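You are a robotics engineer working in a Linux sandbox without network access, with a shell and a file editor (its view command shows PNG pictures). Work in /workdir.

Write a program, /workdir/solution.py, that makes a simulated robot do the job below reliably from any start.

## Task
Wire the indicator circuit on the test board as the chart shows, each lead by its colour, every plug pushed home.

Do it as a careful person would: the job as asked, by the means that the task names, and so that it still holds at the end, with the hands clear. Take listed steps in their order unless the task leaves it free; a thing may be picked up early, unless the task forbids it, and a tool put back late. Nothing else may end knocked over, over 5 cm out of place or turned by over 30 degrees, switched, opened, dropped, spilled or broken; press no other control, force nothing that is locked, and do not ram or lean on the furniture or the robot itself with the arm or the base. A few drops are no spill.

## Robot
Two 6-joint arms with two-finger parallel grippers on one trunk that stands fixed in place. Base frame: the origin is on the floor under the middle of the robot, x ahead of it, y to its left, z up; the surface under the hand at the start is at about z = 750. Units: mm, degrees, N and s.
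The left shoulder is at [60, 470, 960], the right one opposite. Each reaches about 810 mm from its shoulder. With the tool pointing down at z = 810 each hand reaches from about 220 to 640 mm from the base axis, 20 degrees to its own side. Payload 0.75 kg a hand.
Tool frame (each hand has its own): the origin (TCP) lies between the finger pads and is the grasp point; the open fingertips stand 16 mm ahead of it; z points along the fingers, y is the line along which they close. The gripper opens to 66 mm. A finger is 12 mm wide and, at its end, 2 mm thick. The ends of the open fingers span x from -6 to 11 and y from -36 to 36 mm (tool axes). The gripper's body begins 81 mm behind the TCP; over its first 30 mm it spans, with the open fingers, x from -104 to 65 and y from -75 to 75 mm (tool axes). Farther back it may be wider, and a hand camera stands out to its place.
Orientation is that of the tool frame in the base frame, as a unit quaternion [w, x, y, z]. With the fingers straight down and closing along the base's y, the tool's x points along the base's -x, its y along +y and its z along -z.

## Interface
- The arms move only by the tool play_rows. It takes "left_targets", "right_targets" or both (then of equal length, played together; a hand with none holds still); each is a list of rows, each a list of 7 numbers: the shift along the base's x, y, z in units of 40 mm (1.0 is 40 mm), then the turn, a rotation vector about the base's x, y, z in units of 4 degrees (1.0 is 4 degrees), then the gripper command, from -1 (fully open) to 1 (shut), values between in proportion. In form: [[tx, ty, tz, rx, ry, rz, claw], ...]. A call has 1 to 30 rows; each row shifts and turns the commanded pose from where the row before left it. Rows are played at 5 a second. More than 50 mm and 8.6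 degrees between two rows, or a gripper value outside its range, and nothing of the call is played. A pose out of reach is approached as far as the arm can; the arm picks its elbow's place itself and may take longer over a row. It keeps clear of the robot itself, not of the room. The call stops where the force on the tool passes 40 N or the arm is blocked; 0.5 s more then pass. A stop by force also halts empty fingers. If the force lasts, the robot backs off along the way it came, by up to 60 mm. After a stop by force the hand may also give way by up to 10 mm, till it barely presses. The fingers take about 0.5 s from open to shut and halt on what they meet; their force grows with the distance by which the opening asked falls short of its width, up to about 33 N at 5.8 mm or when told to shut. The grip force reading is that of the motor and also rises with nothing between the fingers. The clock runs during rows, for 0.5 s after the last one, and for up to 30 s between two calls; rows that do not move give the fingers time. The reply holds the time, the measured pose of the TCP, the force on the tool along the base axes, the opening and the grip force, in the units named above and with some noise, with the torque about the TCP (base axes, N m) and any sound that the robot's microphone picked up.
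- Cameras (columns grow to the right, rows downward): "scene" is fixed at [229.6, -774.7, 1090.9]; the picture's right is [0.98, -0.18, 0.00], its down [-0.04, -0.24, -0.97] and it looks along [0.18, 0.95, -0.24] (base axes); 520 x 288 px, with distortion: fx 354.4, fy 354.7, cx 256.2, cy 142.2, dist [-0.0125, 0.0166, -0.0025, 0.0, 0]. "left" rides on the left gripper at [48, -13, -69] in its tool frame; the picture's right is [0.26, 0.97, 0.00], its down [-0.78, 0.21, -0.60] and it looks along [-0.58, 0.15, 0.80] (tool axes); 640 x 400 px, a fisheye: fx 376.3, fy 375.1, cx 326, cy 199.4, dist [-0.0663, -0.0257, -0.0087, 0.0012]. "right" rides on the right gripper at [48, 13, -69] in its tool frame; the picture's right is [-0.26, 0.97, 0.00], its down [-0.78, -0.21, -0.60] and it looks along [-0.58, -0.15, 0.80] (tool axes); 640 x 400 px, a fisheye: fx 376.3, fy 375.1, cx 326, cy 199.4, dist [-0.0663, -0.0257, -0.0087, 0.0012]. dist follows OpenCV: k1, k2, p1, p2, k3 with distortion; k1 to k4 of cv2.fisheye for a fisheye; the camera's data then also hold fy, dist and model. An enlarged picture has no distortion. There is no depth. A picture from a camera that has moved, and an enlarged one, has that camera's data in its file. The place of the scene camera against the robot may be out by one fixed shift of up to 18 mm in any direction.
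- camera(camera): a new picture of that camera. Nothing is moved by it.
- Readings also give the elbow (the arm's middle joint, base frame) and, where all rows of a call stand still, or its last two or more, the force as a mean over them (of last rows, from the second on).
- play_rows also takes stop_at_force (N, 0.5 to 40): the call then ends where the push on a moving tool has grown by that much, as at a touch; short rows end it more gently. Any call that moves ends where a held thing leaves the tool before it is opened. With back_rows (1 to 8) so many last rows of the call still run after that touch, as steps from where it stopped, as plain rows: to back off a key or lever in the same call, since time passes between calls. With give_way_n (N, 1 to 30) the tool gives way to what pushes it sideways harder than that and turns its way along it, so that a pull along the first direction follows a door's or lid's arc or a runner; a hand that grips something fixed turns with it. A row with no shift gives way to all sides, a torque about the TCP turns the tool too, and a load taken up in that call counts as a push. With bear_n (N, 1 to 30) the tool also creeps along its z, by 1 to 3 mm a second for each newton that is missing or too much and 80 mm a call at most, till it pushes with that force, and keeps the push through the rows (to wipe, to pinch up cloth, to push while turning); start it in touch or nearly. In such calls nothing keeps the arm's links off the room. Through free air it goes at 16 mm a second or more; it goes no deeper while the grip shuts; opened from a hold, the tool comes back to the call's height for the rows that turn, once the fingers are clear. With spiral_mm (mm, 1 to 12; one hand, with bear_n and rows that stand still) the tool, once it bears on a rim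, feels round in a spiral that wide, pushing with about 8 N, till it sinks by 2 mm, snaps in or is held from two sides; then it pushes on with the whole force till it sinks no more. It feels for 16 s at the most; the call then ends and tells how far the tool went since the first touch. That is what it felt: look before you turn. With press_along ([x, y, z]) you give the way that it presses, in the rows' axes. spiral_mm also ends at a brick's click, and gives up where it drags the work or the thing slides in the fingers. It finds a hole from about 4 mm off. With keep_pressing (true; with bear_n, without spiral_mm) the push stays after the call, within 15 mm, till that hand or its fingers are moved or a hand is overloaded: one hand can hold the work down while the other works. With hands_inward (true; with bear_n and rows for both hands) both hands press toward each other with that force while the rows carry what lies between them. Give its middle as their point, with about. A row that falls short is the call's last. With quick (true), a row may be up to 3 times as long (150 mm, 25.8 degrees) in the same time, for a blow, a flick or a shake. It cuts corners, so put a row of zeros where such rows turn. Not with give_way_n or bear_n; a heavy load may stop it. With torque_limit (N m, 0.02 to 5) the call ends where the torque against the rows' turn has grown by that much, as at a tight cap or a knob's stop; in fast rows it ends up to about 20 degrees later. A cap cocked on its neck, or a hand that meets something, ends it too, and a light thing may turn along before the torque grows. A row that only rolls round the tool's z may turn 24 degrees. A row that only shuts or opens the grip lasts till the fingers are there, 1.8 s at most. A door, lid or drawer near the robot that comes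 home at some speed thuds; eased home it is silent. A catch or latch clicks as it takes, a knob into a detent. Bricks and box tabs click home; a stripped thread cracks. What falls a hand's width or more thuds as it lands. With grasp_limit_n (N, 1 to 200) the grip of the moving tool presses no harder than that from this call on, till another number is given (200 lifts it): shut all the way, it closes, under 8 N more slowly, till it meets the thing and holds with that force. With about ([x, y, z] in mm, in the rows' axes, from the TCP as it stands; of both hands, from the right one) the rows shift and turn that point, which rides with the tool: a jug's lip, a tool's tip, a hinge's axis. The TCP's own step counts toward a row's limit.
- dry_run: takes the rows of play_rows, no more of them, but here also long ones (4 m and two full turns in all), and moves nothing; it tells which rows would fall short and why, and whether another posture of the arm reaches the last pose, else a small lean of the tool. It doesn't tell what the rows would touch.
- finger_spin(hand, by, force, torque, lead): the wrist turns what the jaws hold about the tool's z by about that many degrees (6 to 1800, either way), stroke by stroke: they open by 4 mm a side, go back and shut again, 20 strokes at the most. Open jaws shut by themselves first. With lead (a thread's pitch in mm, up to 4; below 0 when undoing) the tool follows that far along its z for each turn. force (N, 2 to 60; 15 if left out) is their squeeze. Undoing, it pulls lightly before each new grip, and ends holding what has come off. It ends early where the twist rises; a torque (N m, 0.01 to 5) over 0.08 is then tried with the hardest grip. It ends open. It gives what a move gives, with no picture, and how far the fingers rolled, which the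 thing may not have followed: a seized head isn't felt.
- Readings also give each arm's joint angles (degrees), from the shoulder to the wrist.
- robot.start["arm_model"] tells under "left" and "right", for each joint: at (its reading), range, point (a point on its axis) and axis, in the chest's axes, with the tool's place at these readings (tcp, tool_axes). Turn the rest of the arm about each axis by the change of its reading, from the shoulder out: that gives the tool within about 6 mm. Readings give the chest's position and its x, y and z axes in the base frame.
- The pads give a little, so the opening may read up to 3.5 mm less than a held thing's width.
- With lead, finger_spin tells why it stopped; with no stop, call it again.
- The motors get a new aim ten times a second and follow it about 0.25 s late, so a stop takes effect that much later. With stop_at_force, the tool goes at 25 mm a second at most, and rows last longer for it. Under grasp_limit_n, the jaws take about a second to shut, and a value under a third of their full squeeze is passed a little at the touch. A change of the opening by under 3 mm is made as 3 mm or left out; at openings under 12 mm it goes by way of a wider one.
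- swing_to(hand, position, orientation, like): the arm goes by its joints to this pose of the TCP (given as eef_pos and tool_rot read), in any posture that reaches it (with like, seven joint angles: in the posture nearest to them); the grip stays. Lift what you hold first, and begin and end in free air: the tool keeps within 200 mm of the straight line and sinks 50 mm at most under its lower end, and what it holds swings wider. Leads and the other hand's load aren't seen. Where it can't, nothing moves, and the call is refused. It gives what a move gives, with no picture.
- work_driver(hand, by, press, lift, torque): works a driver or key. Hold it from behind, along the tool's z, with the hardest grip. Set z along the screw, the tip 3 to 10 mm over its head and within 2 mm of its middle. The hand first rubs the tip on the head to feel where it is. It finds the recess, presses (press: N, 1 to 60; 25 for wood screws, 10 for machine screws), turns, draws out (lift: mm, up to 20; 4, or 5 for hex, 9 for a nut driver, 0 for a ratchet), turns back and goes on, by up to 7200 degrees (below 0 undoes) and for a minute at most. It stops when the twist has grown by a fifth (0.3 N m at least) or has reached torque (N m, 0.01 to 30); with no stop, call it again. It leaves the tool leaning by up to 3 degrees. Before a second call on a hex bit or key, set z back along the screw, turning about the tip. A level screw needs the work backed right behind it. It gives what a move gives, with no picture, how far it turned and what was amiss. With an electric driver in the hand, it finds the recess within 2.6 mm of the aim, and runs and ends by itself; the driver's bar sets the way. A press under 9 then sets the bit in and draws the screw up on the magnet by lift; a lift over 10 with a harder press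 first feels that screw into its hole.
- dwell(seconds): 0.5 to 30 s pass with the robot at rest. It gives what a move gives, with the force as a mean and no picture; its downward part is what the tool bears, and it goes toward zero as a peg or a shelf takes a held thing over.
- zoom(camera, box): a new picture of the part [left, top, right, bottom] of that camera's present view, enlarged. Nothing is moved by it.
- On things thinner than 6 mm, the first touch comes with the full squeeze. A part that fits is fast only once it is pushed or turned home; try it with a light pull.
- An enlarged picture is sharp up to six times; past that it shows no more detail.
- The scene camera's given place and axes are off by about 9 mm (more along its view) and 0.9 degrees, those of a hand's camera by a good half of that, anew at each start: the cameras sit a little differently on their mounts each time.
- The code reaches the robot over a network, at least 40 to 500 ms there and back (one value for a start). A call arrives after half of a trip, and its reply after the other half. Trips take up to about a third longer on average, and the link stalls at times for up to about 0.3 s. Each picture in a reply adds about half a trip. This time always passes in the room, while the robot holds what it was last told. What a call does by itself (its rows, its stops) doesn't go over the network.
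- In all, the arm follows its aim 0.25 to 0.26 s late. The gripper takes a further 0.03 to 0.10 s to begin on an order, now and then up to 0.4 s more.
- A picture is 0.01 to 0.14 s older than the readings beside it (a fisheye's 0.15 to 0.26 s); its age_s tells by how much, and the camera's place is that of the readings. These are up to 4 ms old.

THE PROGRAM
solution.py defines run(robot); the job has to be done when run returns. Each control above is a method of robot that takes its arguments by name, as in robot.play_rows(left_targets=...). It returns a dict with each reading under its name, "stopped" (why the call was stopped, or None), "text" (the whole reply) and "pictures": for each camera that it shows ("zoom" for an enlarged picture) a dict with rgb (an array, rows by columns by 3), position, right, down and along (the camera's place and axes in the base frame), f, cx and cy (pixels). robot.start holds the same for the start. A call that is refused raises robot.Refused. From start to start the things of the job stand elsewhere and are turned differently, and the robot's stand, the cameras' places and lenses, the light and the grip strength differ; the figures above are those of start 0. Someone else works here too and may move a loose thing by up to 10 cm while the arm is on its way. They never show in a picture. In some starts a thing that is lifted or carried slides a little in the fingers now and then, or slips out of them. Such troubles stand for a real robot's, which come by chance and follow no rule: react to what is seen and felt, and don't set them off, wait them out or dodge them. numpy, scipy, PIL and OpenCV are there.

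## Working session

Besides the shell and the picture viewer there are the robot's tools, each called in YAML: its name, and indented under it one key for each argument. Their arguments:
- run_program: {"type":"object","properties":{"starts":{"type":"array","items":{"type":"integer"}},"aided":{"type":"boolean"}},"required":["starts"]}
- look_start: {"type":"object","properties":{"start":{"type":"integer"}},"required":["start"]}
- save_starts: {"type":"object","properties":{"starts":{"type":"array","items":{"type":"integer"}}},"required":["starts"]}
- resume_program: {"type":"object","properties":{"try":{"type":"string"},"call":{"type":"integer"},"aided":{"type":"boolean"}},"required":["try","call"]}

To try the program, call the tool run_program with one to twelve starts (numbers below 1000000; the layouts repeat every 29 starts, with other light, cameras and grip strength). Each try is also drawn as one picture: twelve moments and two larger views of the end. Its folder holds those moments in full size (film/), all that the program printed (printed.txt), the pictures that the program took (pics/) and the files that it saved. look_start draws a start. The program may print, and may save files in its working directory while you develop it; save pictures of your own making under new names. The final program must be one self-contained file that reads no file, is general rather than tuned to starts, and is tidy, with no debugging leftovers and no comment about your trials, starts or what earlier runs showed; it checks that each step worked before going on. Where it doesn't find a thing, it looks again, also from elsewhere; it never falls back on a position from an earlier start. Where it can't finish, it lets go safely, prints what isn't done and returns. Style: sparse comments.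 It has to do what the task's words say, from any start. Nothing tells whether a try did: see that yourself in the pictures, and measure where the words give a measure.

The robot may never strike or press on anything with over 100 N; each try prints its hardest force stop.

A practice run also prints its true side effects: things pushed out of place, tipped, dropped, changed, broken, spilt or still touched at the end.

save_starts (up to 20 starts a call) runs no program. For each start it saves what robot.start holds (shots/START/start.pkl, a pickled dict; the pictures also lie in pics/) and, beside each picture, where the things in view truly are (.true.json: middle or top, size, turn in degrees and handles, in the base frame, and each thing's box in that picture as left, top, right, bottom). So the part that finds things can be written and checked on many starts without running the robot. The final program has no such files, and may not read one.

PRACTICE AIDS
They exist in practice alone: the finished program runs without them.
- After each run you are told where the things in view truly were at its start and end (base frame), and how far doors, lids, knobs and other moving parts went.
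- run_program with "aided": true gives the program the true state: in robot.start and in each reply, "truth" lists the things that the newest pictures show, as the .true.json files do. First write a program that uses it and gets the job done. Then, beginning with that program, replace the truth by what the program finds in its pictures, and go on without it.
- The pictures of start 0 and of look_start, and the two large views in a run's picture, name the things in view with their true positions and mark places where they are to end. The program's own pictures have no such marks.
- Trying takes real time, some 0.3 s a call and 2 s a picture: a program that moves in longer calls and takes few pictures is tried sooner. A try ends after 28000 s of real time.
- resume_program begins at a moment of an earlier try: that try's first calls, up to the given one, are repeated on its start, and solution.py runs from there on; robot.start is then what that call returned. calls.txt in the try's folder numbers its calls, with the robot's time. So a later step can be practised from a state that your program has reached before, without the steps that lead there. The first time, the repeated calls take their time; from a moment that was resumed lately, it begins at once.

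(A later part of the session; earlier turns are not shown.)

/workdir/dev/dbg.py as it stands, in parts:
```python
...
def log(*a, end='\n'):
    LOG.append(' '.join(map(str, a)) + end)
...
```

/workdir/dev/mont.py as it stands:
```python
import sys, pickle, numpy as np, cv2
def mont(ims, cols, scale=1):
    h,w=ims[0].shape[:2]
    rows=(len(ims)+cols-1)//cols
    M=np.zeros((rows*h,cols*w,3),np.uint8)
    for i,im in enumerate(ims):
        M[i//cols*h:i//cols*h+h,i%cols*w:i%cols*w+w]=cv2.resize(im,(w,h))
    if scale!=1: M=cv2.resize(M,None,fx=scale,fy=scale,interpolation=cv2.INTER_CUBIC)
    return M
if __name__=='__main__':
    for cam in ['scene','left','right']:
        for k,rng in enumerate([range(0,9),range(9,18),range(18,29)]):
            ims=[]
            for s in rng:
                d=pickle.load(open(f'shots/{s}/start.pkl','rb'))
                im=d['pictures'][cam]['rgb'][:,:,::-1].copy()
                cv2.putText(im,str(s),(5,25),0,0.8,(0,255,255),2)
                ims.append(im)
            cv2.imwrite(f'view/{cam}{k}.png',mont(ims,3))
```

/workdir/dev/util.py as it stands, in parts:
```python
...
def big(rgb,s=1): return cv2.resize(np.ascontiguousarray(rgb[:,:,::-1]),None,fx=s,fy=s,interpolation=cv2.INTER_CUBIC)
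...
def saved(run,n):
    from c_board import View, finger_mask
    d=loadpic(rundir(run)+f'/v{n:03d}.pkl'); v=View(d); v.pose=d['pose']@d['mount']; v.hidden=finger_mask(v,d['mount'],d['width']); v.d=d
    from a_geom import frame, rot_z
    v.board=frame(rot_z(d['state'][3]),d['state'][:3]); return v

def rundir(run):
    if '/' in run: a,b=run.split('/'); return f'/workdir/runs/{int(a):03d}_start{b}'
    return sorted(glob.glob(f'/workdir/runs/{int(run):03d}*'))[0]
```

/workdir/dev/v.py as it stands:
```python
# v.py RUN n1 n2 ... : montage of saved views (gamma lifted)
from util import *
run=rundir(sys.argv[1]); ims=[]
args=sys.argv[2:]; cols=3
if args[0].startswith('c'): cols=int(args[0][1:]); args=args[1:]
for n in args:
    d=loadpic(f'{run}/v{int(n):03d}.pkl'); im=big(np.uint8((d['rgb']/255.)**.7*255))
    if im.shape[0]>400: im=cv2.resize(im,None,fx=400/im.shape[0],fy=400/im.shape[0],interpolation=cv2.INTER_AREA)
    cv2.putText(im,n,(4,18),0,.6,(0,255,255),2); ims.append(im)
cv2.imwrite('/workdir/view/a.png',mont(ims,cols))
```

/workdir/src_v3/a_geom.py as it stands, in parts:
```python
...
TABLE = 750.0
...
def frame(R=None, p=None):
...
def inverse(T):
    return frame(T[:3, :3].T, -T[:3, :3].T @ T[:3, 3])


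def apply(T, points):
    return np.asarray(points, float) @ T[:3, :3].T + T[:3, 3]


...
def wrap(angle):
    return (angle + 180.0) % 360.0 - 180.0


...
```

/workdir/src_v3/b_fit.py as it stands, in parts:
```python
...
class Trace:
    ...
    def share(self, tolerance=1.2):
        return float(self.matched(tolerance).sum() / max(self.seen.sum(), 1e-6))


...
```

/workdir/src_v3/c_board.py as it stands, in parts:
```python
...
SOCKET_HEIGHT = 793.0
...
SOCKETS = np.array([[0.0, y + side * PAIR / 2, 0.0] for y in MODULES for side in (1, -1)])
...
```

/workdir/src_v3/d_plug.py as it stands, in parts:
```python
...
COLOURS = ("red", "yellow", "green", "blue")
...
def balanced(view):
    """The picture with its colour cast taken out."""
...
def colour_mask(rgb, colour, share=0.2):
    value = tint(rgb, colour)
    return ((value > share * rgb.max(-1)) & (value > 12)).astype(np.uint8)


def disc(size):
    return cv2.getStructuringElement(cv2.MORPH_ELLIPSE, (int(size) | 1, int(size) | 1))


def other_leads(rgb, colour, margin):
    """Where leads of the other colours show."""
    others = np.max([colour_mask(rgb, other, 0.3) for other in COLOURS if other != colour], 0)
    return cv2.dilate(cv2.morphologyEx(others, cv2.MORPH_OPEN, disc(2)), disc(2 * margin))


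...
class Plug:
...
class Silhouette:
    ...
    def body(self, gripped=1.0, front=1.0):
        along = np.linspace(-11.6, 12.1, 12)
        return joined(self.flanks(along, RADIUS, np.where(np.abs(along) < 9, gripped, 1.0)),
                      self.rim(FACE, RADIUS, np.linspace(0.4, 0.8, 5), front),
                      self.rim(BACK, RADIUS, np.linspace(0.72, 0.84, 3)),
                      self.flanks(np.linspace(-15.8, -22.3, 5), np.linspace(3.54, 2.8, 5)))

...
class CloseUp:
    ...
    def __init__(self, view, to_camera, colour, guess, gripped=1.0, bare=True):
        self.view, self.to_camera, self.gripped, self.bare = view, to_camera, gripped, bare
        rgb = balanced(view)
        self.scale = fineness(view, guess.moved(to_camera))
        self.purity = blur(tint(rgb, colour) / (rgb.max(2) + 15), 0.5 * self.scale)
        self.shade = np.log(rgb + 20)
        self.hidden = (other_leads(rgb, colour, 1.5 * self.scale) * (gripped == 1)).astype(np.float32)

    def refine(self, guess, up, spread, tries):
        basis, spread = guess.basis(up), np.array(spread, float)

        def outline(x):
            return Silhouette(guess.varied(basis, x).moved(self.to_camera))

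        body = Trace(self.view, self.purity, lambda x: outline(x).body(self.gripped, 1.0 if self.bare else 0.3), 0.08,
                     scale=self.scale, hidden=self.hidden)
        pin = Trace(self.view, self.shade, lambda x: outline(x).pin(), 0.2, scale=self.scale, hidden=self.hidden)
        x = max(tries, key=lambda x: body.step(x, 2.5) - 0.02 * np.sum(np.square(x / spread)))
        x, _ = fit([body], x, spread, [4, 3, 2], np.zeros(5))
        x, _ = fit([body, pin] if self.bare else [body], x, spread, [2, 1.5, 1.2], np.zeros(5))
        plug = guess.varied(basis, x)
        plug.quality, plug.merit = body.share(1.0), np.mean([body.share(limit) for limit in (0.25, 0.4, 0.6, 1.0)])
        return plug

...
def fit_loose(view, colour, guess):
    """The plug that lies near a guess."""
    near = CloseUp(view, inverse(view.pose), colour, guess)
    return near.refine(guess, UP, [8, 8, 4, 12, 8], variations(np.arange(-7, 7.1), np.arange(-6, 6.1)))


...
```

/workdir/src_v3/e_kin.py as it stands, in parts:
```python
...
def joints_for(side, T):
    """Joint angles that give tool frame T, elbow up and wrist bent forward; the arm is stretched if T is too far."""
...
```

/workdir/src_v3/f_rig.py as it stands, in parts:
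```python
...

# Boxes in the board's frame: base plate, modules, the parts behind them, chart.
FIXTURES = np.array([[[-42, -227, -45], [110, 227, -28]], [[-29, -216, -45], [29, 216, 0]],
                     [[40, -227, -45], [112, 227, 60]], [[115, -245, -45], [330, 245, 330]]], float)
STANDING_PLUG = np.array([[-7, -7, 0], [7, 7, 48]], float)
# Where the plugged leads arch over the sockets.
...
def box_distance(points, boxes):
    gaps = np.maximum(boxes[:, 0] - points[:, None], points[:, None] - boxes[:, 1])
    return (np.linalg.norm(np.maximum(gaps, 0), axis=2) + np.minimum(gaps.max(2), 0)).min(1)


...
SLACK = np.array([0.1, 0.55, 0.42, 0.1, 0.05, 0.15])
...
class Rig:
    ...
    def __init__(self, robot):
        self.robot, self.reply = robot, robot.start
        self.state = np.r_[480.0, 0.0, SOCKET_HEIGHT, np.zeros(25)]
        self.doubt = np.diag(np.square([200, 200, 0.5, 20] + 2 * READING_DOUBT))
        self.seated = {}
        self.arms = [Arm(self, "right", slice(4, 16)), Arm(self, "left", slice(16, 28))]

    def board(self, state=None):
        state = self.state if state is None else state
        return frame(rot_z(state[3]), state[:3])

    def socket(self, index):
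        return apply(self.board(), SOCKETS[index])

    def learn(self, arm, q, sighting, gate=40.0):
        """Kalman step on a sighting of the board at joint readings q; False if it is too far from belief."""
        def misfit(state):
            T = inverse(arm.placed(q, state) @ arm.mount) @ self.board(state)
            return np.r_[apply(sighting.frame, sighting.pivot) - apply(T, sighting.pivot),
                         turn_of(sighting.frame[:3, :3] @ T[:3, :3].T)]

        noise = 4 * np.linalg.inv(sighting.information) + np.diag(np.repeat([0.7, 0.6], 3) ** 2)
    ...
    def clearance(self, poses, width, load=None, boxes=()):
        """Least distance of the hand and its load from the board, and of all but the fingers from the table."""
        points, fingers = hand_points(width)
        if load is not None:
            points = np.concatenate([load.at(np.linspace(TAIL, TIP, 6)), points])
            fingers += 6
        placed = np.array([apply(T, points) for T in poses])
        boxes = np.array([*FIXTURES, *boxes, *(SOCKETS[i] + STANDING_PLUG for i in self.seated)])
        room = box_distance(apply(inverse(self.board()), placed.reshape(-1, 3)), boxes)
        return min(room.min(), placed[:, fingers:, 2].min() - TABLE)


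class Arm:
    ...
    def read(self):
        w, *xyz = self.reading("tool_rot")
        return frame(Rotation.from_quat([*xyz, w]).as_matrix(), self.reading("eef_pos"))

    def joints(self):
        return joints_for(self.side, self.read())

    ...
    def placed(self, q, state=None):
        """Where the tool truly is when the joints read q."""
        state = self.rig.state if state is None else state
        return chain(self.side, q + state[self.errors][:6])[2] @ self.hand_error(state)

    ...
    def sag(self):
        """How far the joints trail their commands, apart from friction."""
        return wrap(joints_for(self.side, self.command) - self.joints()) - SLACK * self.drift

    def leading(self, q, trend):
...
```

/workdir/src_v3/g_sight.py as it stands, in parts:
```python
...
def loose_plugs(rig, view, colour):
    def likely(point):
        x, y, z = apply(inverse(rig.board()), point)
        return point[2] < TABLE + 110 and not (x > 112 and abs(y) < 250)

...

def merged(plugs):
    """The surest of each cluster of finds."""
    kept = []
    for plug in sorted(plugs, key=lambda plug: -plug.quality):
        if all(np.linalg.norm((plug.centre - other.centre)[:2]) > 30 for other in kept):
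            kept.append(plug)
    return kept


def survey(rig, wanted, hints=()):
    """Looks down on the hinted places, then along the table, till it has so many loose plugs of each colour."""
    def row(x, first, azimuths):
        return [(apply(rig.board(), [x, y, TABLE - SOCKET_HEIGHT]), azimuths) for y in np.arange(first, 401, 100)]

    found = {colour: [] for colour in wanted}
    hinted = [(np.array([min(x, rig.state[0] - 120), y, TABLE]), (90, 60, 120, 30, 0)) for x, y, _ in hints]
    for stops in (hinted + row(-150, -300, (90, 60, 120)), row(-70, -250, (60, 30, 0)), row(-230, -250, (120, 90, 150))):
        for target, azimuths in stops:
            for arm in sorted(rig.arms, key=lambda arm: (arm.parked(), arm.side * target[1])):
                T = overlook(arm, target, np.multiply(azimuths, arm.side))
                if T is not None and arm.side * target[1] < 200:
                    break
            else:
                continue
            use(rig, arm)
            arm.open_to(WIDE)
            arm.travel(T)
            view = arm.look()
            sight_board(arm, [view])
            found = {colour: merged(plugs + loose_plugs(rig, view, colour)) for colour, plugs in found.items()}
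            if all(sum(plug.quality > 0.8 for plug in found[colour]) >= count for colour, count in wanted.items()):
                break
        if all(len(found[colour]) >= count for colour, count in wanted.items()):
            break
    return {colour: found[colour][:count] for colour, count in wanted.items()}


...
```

View /workdir/view/a.png

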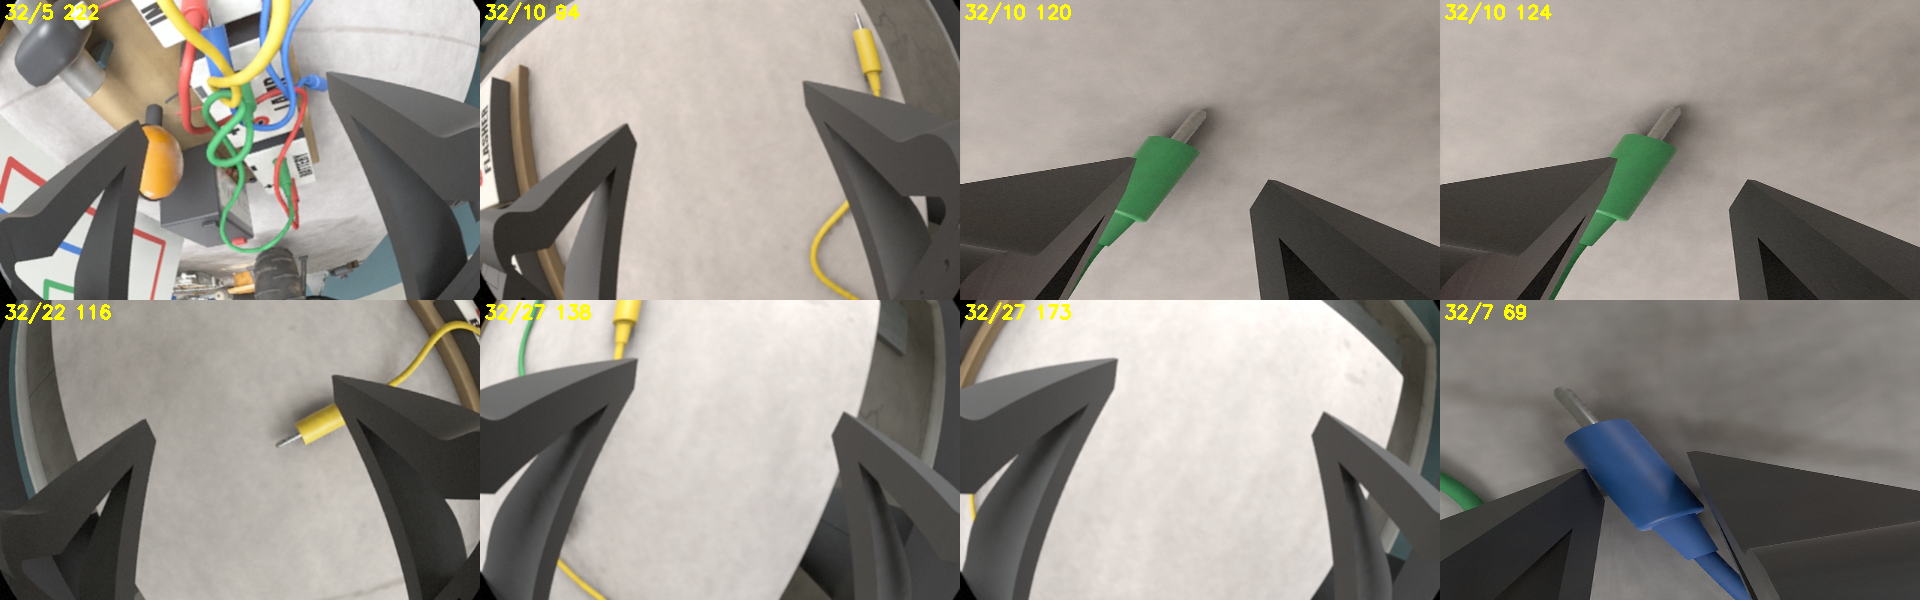

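```bash
cd /workdir/dev && grep -A6 '^== green .*455' ../runs/032_start10/log.txt | cut -c1-170; grep -B8 'was 243' ../runs/032_start7/log.txt | cut -c1-170; python3 v.py 32/10 c4 119 120 121 123 124 125 127 128
```

```text
== green [378. 121. 758.] 140 1 left 3.2 455
seen 119 [375.16 118.15 760.91] [-0.73  0.69 -0.06] 1.0 (array([378., 119., 760.]), 71)
close 120 [371.07 114.96 760.59] [-0.72  0.69 -0.08] 0.24
!! green a green plug is no longer where it was 462
plugs green [([377.0, 120.0, 760.0], 140, 1.0)]
== green [377. 120. 760.] 140 1 left 9.2 468
seen 123 [374.25 118.02 761.09] [-0.74  0.68 -0.03] 0.94 (array([377., 119., 760.]), 71)
grasp Grasp(cost=0.0, lean=38, skew=0)
touch [12.1 12.4 12.6 10.8] [-4.7, -4.1, 3.2]
down [-1.1   0.14  6.84]
held 68 11.0 [-1.7 -7.  37.1] 0.86 227
== regrip blue [401.  11. 756.] 103 227
touch [22.2 18.8 15.8 14.9 14.  12.3 10.3  7.6  7.1  7.1  6.9] [-2.8, -2.6, 4.4]
   lean 38 [0.2 1.4 2.3]
close 69 [402.66  18.05 755.92] [-0.2   0.98 -0.02] 0.16
!! blue a blue plug is no longer where it was 243
```

View /workdir/view/a.png

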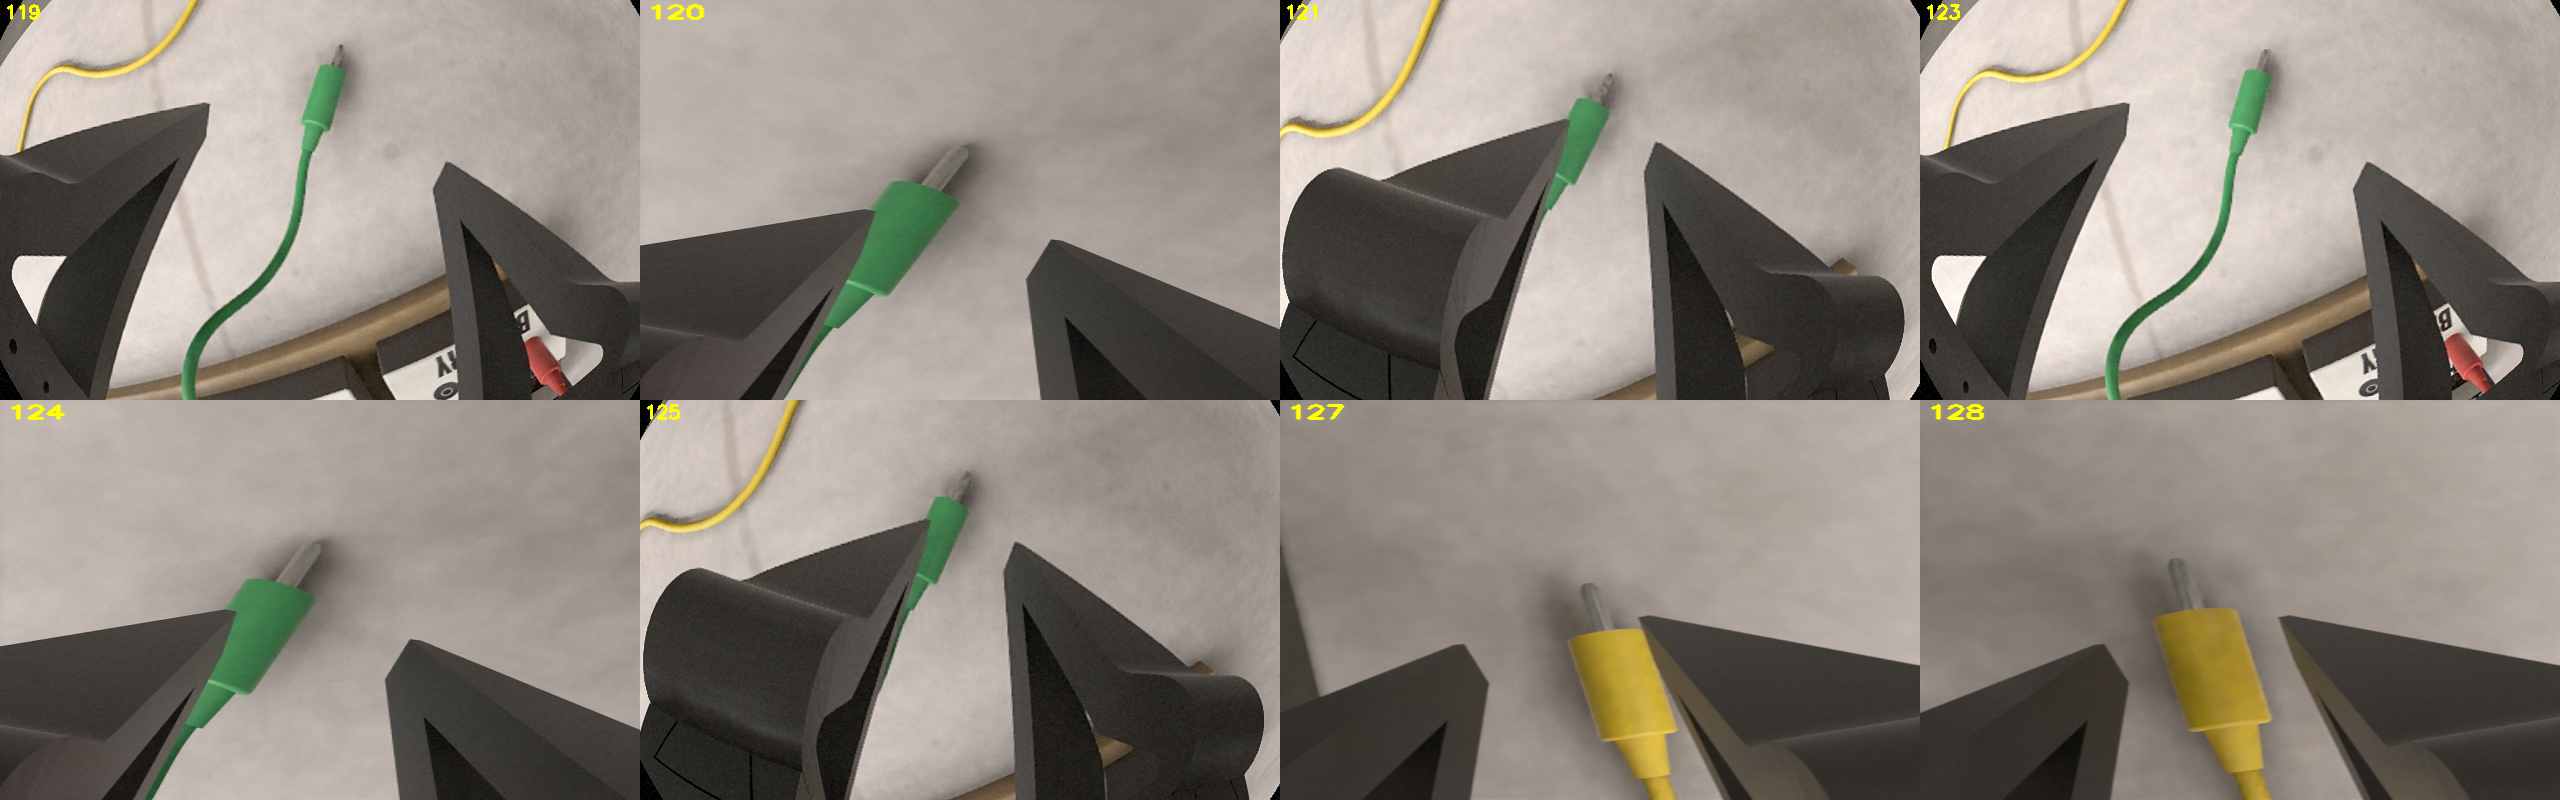

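```bash
cd /workdir && python3 - <<'E'
import re
def sub(f,a,b):
    t=open('src/'+f).read(); assert t.count(a)==1,(f,a,t.count(a)); open('src/'+f,'w').write(t.replace(a,b))
# rig
sub('f_rig.py','''# Boxes in the board's frame: base plate, modules, the parts behind them, chart.
FIXTURES = np.array([[[-42, -227, -45], [110, 227, -28]], [[-29, -216, -45], [29, 216, 0]],
                     [[40, -227, -45], [112, 227, 60]], [[115, -245, -45], [330, 245, 330]]], float)
''','''# Boxes in the board's frame: base plate, modules, the parts behind them, chart, and the bike's wheel in two steps.
FIXTURES = np.array([[[-42, -227, -45], [110, 227, -28]], [[-29, -216, -45], [29, 216, 0]],
                     [[40, -227, -45], [112, 227, 60]], [[115, -245, -45], [330, 245, 330]],
                     [[20, 295, 110], [330, 1200, 700]], [[30, 360, -45], [330, 1200, 110]]], float)
''')
sub('f_rig.py','''        """How far the joints trail their commands, apart from friction."""
        return wrap(joints_for(self.side, self.command) - self.joints()) - SLACK * self.drift
''','''        """How far the joints trail their commands, apart from friction; a command that was not reached is given up."""
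        if np.abs(wrap(joints_for(self.side, self.command) - self.joints())).max() > 9:
            log('!! lost command', wrap(joints_for(self.side, self.command) - self.joints()).round(1), self.joints().round(), self.rig.robot.n)  #D
            self.command, self.drift = self.read(), np.zeros(6)
        return wrap(joints_for(self.side, self.command) - self.joints()) - SLACK * self.drift
''')
sub('f_rig.py','''        self.seated = {}
''','''        self.seated, self.crossings = {}, set()
''')
sub('f_rig.py','''    def socket(self, index):
        return apply(self.board(), SOCKETS[index])
''','''    def socket(self, index):
        return apply(self.board(), SOCKETS[index])

    def on_table(self, x, y, height=0.0):
        """The place over the table at x and y of the board's frame."""
        return apply(self.board(), [x, y, TABLE + height - SOCKET_HEIGHT])

    def from_board(self, points):
        return apply(inverse(self.board()), points)
''')
sub('f_rig.py','box_distance(apply(inverse(self.board()), placed.reshape(-1, 3)), boxes)','box_distance(self.from_board(placed.reshape(-1, 3)), boxes)')
# plug fit
sub('d_plug.py','''        self.hidden = (other_leads(rgb, colour, 1.5 * self.scale) * (gripped == 1)).astype(np.float32)
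''','''        self.hidden = np.maximum(other_leads(rgb, colour, 1.5 * self.scale), view.hidden) * np.float32(gripped == 1)
''')
sub('d_plug.py','''        plug.quality, plug.merit = body.share(1.0), np.mean([body.share(limit) for limit in (0.25, 0.4, 0.6, 1.0)])
''','''        plug.quality = body.share(1.0) * min(body.seen.sum() / (0.45 * len(body.seen)), 1.0)
        plug.merit = np.mean([body.share(limit) for limit in (0.25, 0.4, 0.6, 1.0)])
''')
# sight
sub('g_sight.py','x, y, z = apply(inverse(rig.board()), point)','x, y, _ = rig.from_board(point)')
sub('g_sight.py','''def merged(plugs):''','''def crossings(rig, view):
    """Pairs (lower, upper) of leads that cross on the table: the upper one cuts the lower one in pieces."""
    T = inverse(rig.board()) @ view.pose
    rays = view.rays(np.stack(np.meshgrid(*map(np.arange, view.size)), -1)[::4, ::4]) @ T[:3, :3].T
    x = T[0, 3] + rays[..., 0] * (TABLE - SOCKET_HEIGHT - T[2, 3]) / np.minimum(rays[..., 2], -0.05)
    table = cv2.resize(np.uint8((x > -300) & (x < -40)), view.size.tolist()) * (view.hidden < 0.5)
    rgb = balanced(view)
    masks = {colour: colour_mask(rgb, colour) * table for colour in COLOURS}
    for lower, mask in masks.items():
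        _, labels, stats, _ = cv2.connectedComponentsWithStats(mask)
        for upper in set(COLOURS) - {lower}:
            near = cv2.dilate(cv2.morphologyEx(masks[upper], cv2.MORPH_OPEN, disc(3)), disc(7))
            if sum(k > 0 and stats[k, cv2.CC_STAT_AREA] > 40 for k in np.unique(labels * near)) > 1:
                yield lower, upper


def merged(plugs):''')
sub('g_sight.py','return [(apply(rig.board(), [x, y, TABLE - SOCKET_HEIGHT]), azimuths) for y in np.arange(first, 401, 100)]','return [(rig.on_table(x, y), azimuths) for y in np.arange(first, 401, 100)]')
sub('g_sight.py','''            found = {colour: merged(''','''            rig.crossings.update(crossings(rig, view))
            found = {colour: merged(''')
E
cd dev && cat > t_r.py <<'E'
from util import *; from i_job import *; import re
import importlib.util
sp=importlib.util.spec_from_file_location('old','/workdir/src_v3/d_plug.py'); old=importlib.util.module_from_spec(sp); sp.loader.exec_module(old)
out=[]
for s in (1,2,7,10,16,27):
    prev=None
    for l in open(rundir(f'32/{s}')+'/log.txt'):
        if l.startswith('== ') : m=re.search('red|green|blue|yellow',l); col=m[0]
        m=re.match(r'(seen|close) (\d+) \[(.*?)\] \[(.*?)\] ([\d.]+)',l)
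        if l.startswith('== regrip'): prev=None
        if not m: continue
        p=Plug(np.array(m[3].split(),float),np.array(m[4].split(),float))
        if m[1]=='close':
            v=saved(f'32/{s}',int(m[2])); g=prev or p
            if v.size[0]!=640 or v.model!='fisheye':
                a=old.fit_loose(v,col,old.Plug(g.centre,g.axis)); b=fit_loose(v,col,g)
                out.append((a.quality,b.quality,np.linalg.norm(a.centre-b.centre)))
                if min(a.quality,b.quality)<.7 or out[-1][2]>1.5: print(s,m[2],np.round(out[-1],2),b.centre)
        prev=p
print(len(out),np.mean(out,0))
E
python3 t_r.py
```

```text
1 59 [0.94 0.21 0.74] [383.1  201.75 758.63]
1 121 [0.28 0.   0.37] [370.35 142.32 756.39]
1 150 [0. 0. 0.] [305.92 181.3  755.57]
1 162 [0. 0. 0.] [304.09 180.73 754.68]
1 174 [0. 0. 0.] [303.6  183.92 755.94]
1 186 [0. 0. 0.] [305.34 181.79 755.05]
1 198 [0. 0. 0.] [305.2  181.28 755.33]
1 210 [0. 0. 0.] [304.89 181.32 755.17]
1 222 [0. 0. 0.] [304.8  181.82 753.97]
2 32 [0.22 0.17 0.96] [421.7   32.42 760.91]
2 64 [0.2  0.27 2.63] [ 421.7  -104.72  756.42]
7 19 [0.24 0.24 0.  ] [419.83 272.9  757.64]
7 69 [0.16 0.19 0.24] [402.49  18.23 755.94]
7 92 [0.88 1.   2.42] [ 381.25 -241.91  754.61]
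7 108 [0.12 0.12 0.  ] [322.76 127.83 758.42]
7 139 [0.88 1.   2.01] [350.87  58.33 755.9 ]
7 145 [0.88 1.   1.57] [353.32  59.39 756.53]
10 39 [0.86 0.9  1.89] [294.96 -32.15 758.44]
10 43 [0.23 0.2  0.73] [300.57 -87.25 754.09]
10 106 [0.88 1.   1.79] [ 422.31 -229.74  754.62]
10 120 [0.24 0.39 2.25] [369.75 114.23 758.85]
10 124 [0.14 1.   2.26] [369.49 114.09 759.99]
10 155 [0.32 1.   2.41] [370.93 112.65 757.08]
10 157 [0.68 1.   0.86] [365.98 108.88 756.04]
27 66 [0.84 0.94 4.31] [455.3  216.98 754.8 ]
27 100 [0.88 1.   1.82] [427.16 -25.34 754.62]
27 125 [0.41 0.66 0.33] [ 424.67 -103.83  755.2 ]
27 127 [0.86 0.98 2.27] [ 424.27 -100.18  763.64]
27 128 [0.86 0.98 2.64] [425.67 -99.06 763.64]
27 148 [0.88 0.88 2.33] [ 447.17 -181.12  754.06]
27 203 [0.97 0.67 5.38] [317.81 202.86 751.04]
226 [0.87 0.88 0.26]
```

```bash
cd /workdir/dev && cat > t_r2.py <<'E'
from util import *; from i_job import *
o=[]
for s,n in ((1,59),(2,32),(2,64),(7,19),(27,203),(10,120),(7,108),(10,43)):
    v=saved(f'32/{s}',n); im=big(np.uint8((v.rgb/255.)**.7*255)); c,_=cv2.findContours(np.uint8(v.hidden>.5),1,1); cv2.drawContours(im,c,-1,(255,0,255),1)
    im=cv2.resize(im,(400,400)); cv2.putText(im,f'{s} {n} w{v.d["width"]:.0f}',(4,18),0,.6,(0,255,255),2); o.append(im)
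cv2.imwrite('/workdir/view/a.png',mont(o,4))
E
python3 t_r2.py; for x in "2 32" "2 64" "7 19"; do set -- $x; grep -B4 -A4 "^close $2 " ../runs/032_start$1/log.txt | cut -c1-150; done
```

```text
held 31 11.0 [-2.  -1.6 48.8] 0.92 102
== regrip red [421.  34. 756.] -99 102
touch [21.9 17.9 16.8 15.8 12.8 12.7 12.1 11.8] [-6.6, 3.6, 6.5]
   lean 38 [-0.1 -1.4 -0.1]
close 32 [423.19  31.53 760.37] [-0.14 -0.99  0.03] 0.15
seen 33 [422.25  31.31 759.76] [-0.38 -0.92 -0.1 ] 0.86 (array([424.,  26., 758.]), 86)
close 33 [422.09  31.53 759.83] [-0.39 -0.92 -0.08] 0.99
touch [3.9 3.9 3.7 3.7] [-6.2, 7.0, 10.2]
down [ 0.93 -0.35 -0.44]
held 63 11.0 [-1.7 -2.2 20.9] 0.94 221
== regrip blue [ 420. -105.  756.] -66 221
touch [22.5 19.9 17.  15.7 13.2 10.5  9.   7.5  7.3  7.3  7.4] [-1.6, 0.2, 10.1]
   lean 38 [2.2 1.  2.9]
close 64 [ 419.67 -105.28  757.65] [ 0.42 -0.91 -0.01] 0.18
seen 65 [ 423.68 -104.35  756.56] [ 0.1  -1.    0.02] 0.91 (array([ 424., -107.,  756.]), 90)
close 65 [ 423.19 -103.6   757.44] [ 0.1 -1.   0. ] 0.88
touch [4.8 4.8 4.8 4.8] [-4.0, -6.4, 10.7]
down [-0.3   1.79  0.85]
== regrip red [420. 272. 756.] 86 52
touch [18.8 16.  14.3 12.6  9.7  8.8  8.8  8.7] [-11.8, 6.5, 15.6]
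   lean 23 [ 0.1 -1.8  1.5]
   lean 38 [ 0.2 -3.6  1.9]
close 19 [419.83 272.9  757.57] [ 0.    1.   -0.01] 0.24
seen 20 [419.84 259.14 756.3 ] [-0.    1.    0.01] 1.0 (array([423., 260., 756.]), 90)
close 20 [420.   259.01 756.65] [0.   1.   0.02] 1.0
close 21 [422.2  257.15 757.18] [0.04 1.   0.01] 1.0
close 22 [423.05 257.05 757.4 ] [0.05 1.   0.01] 1.0
```

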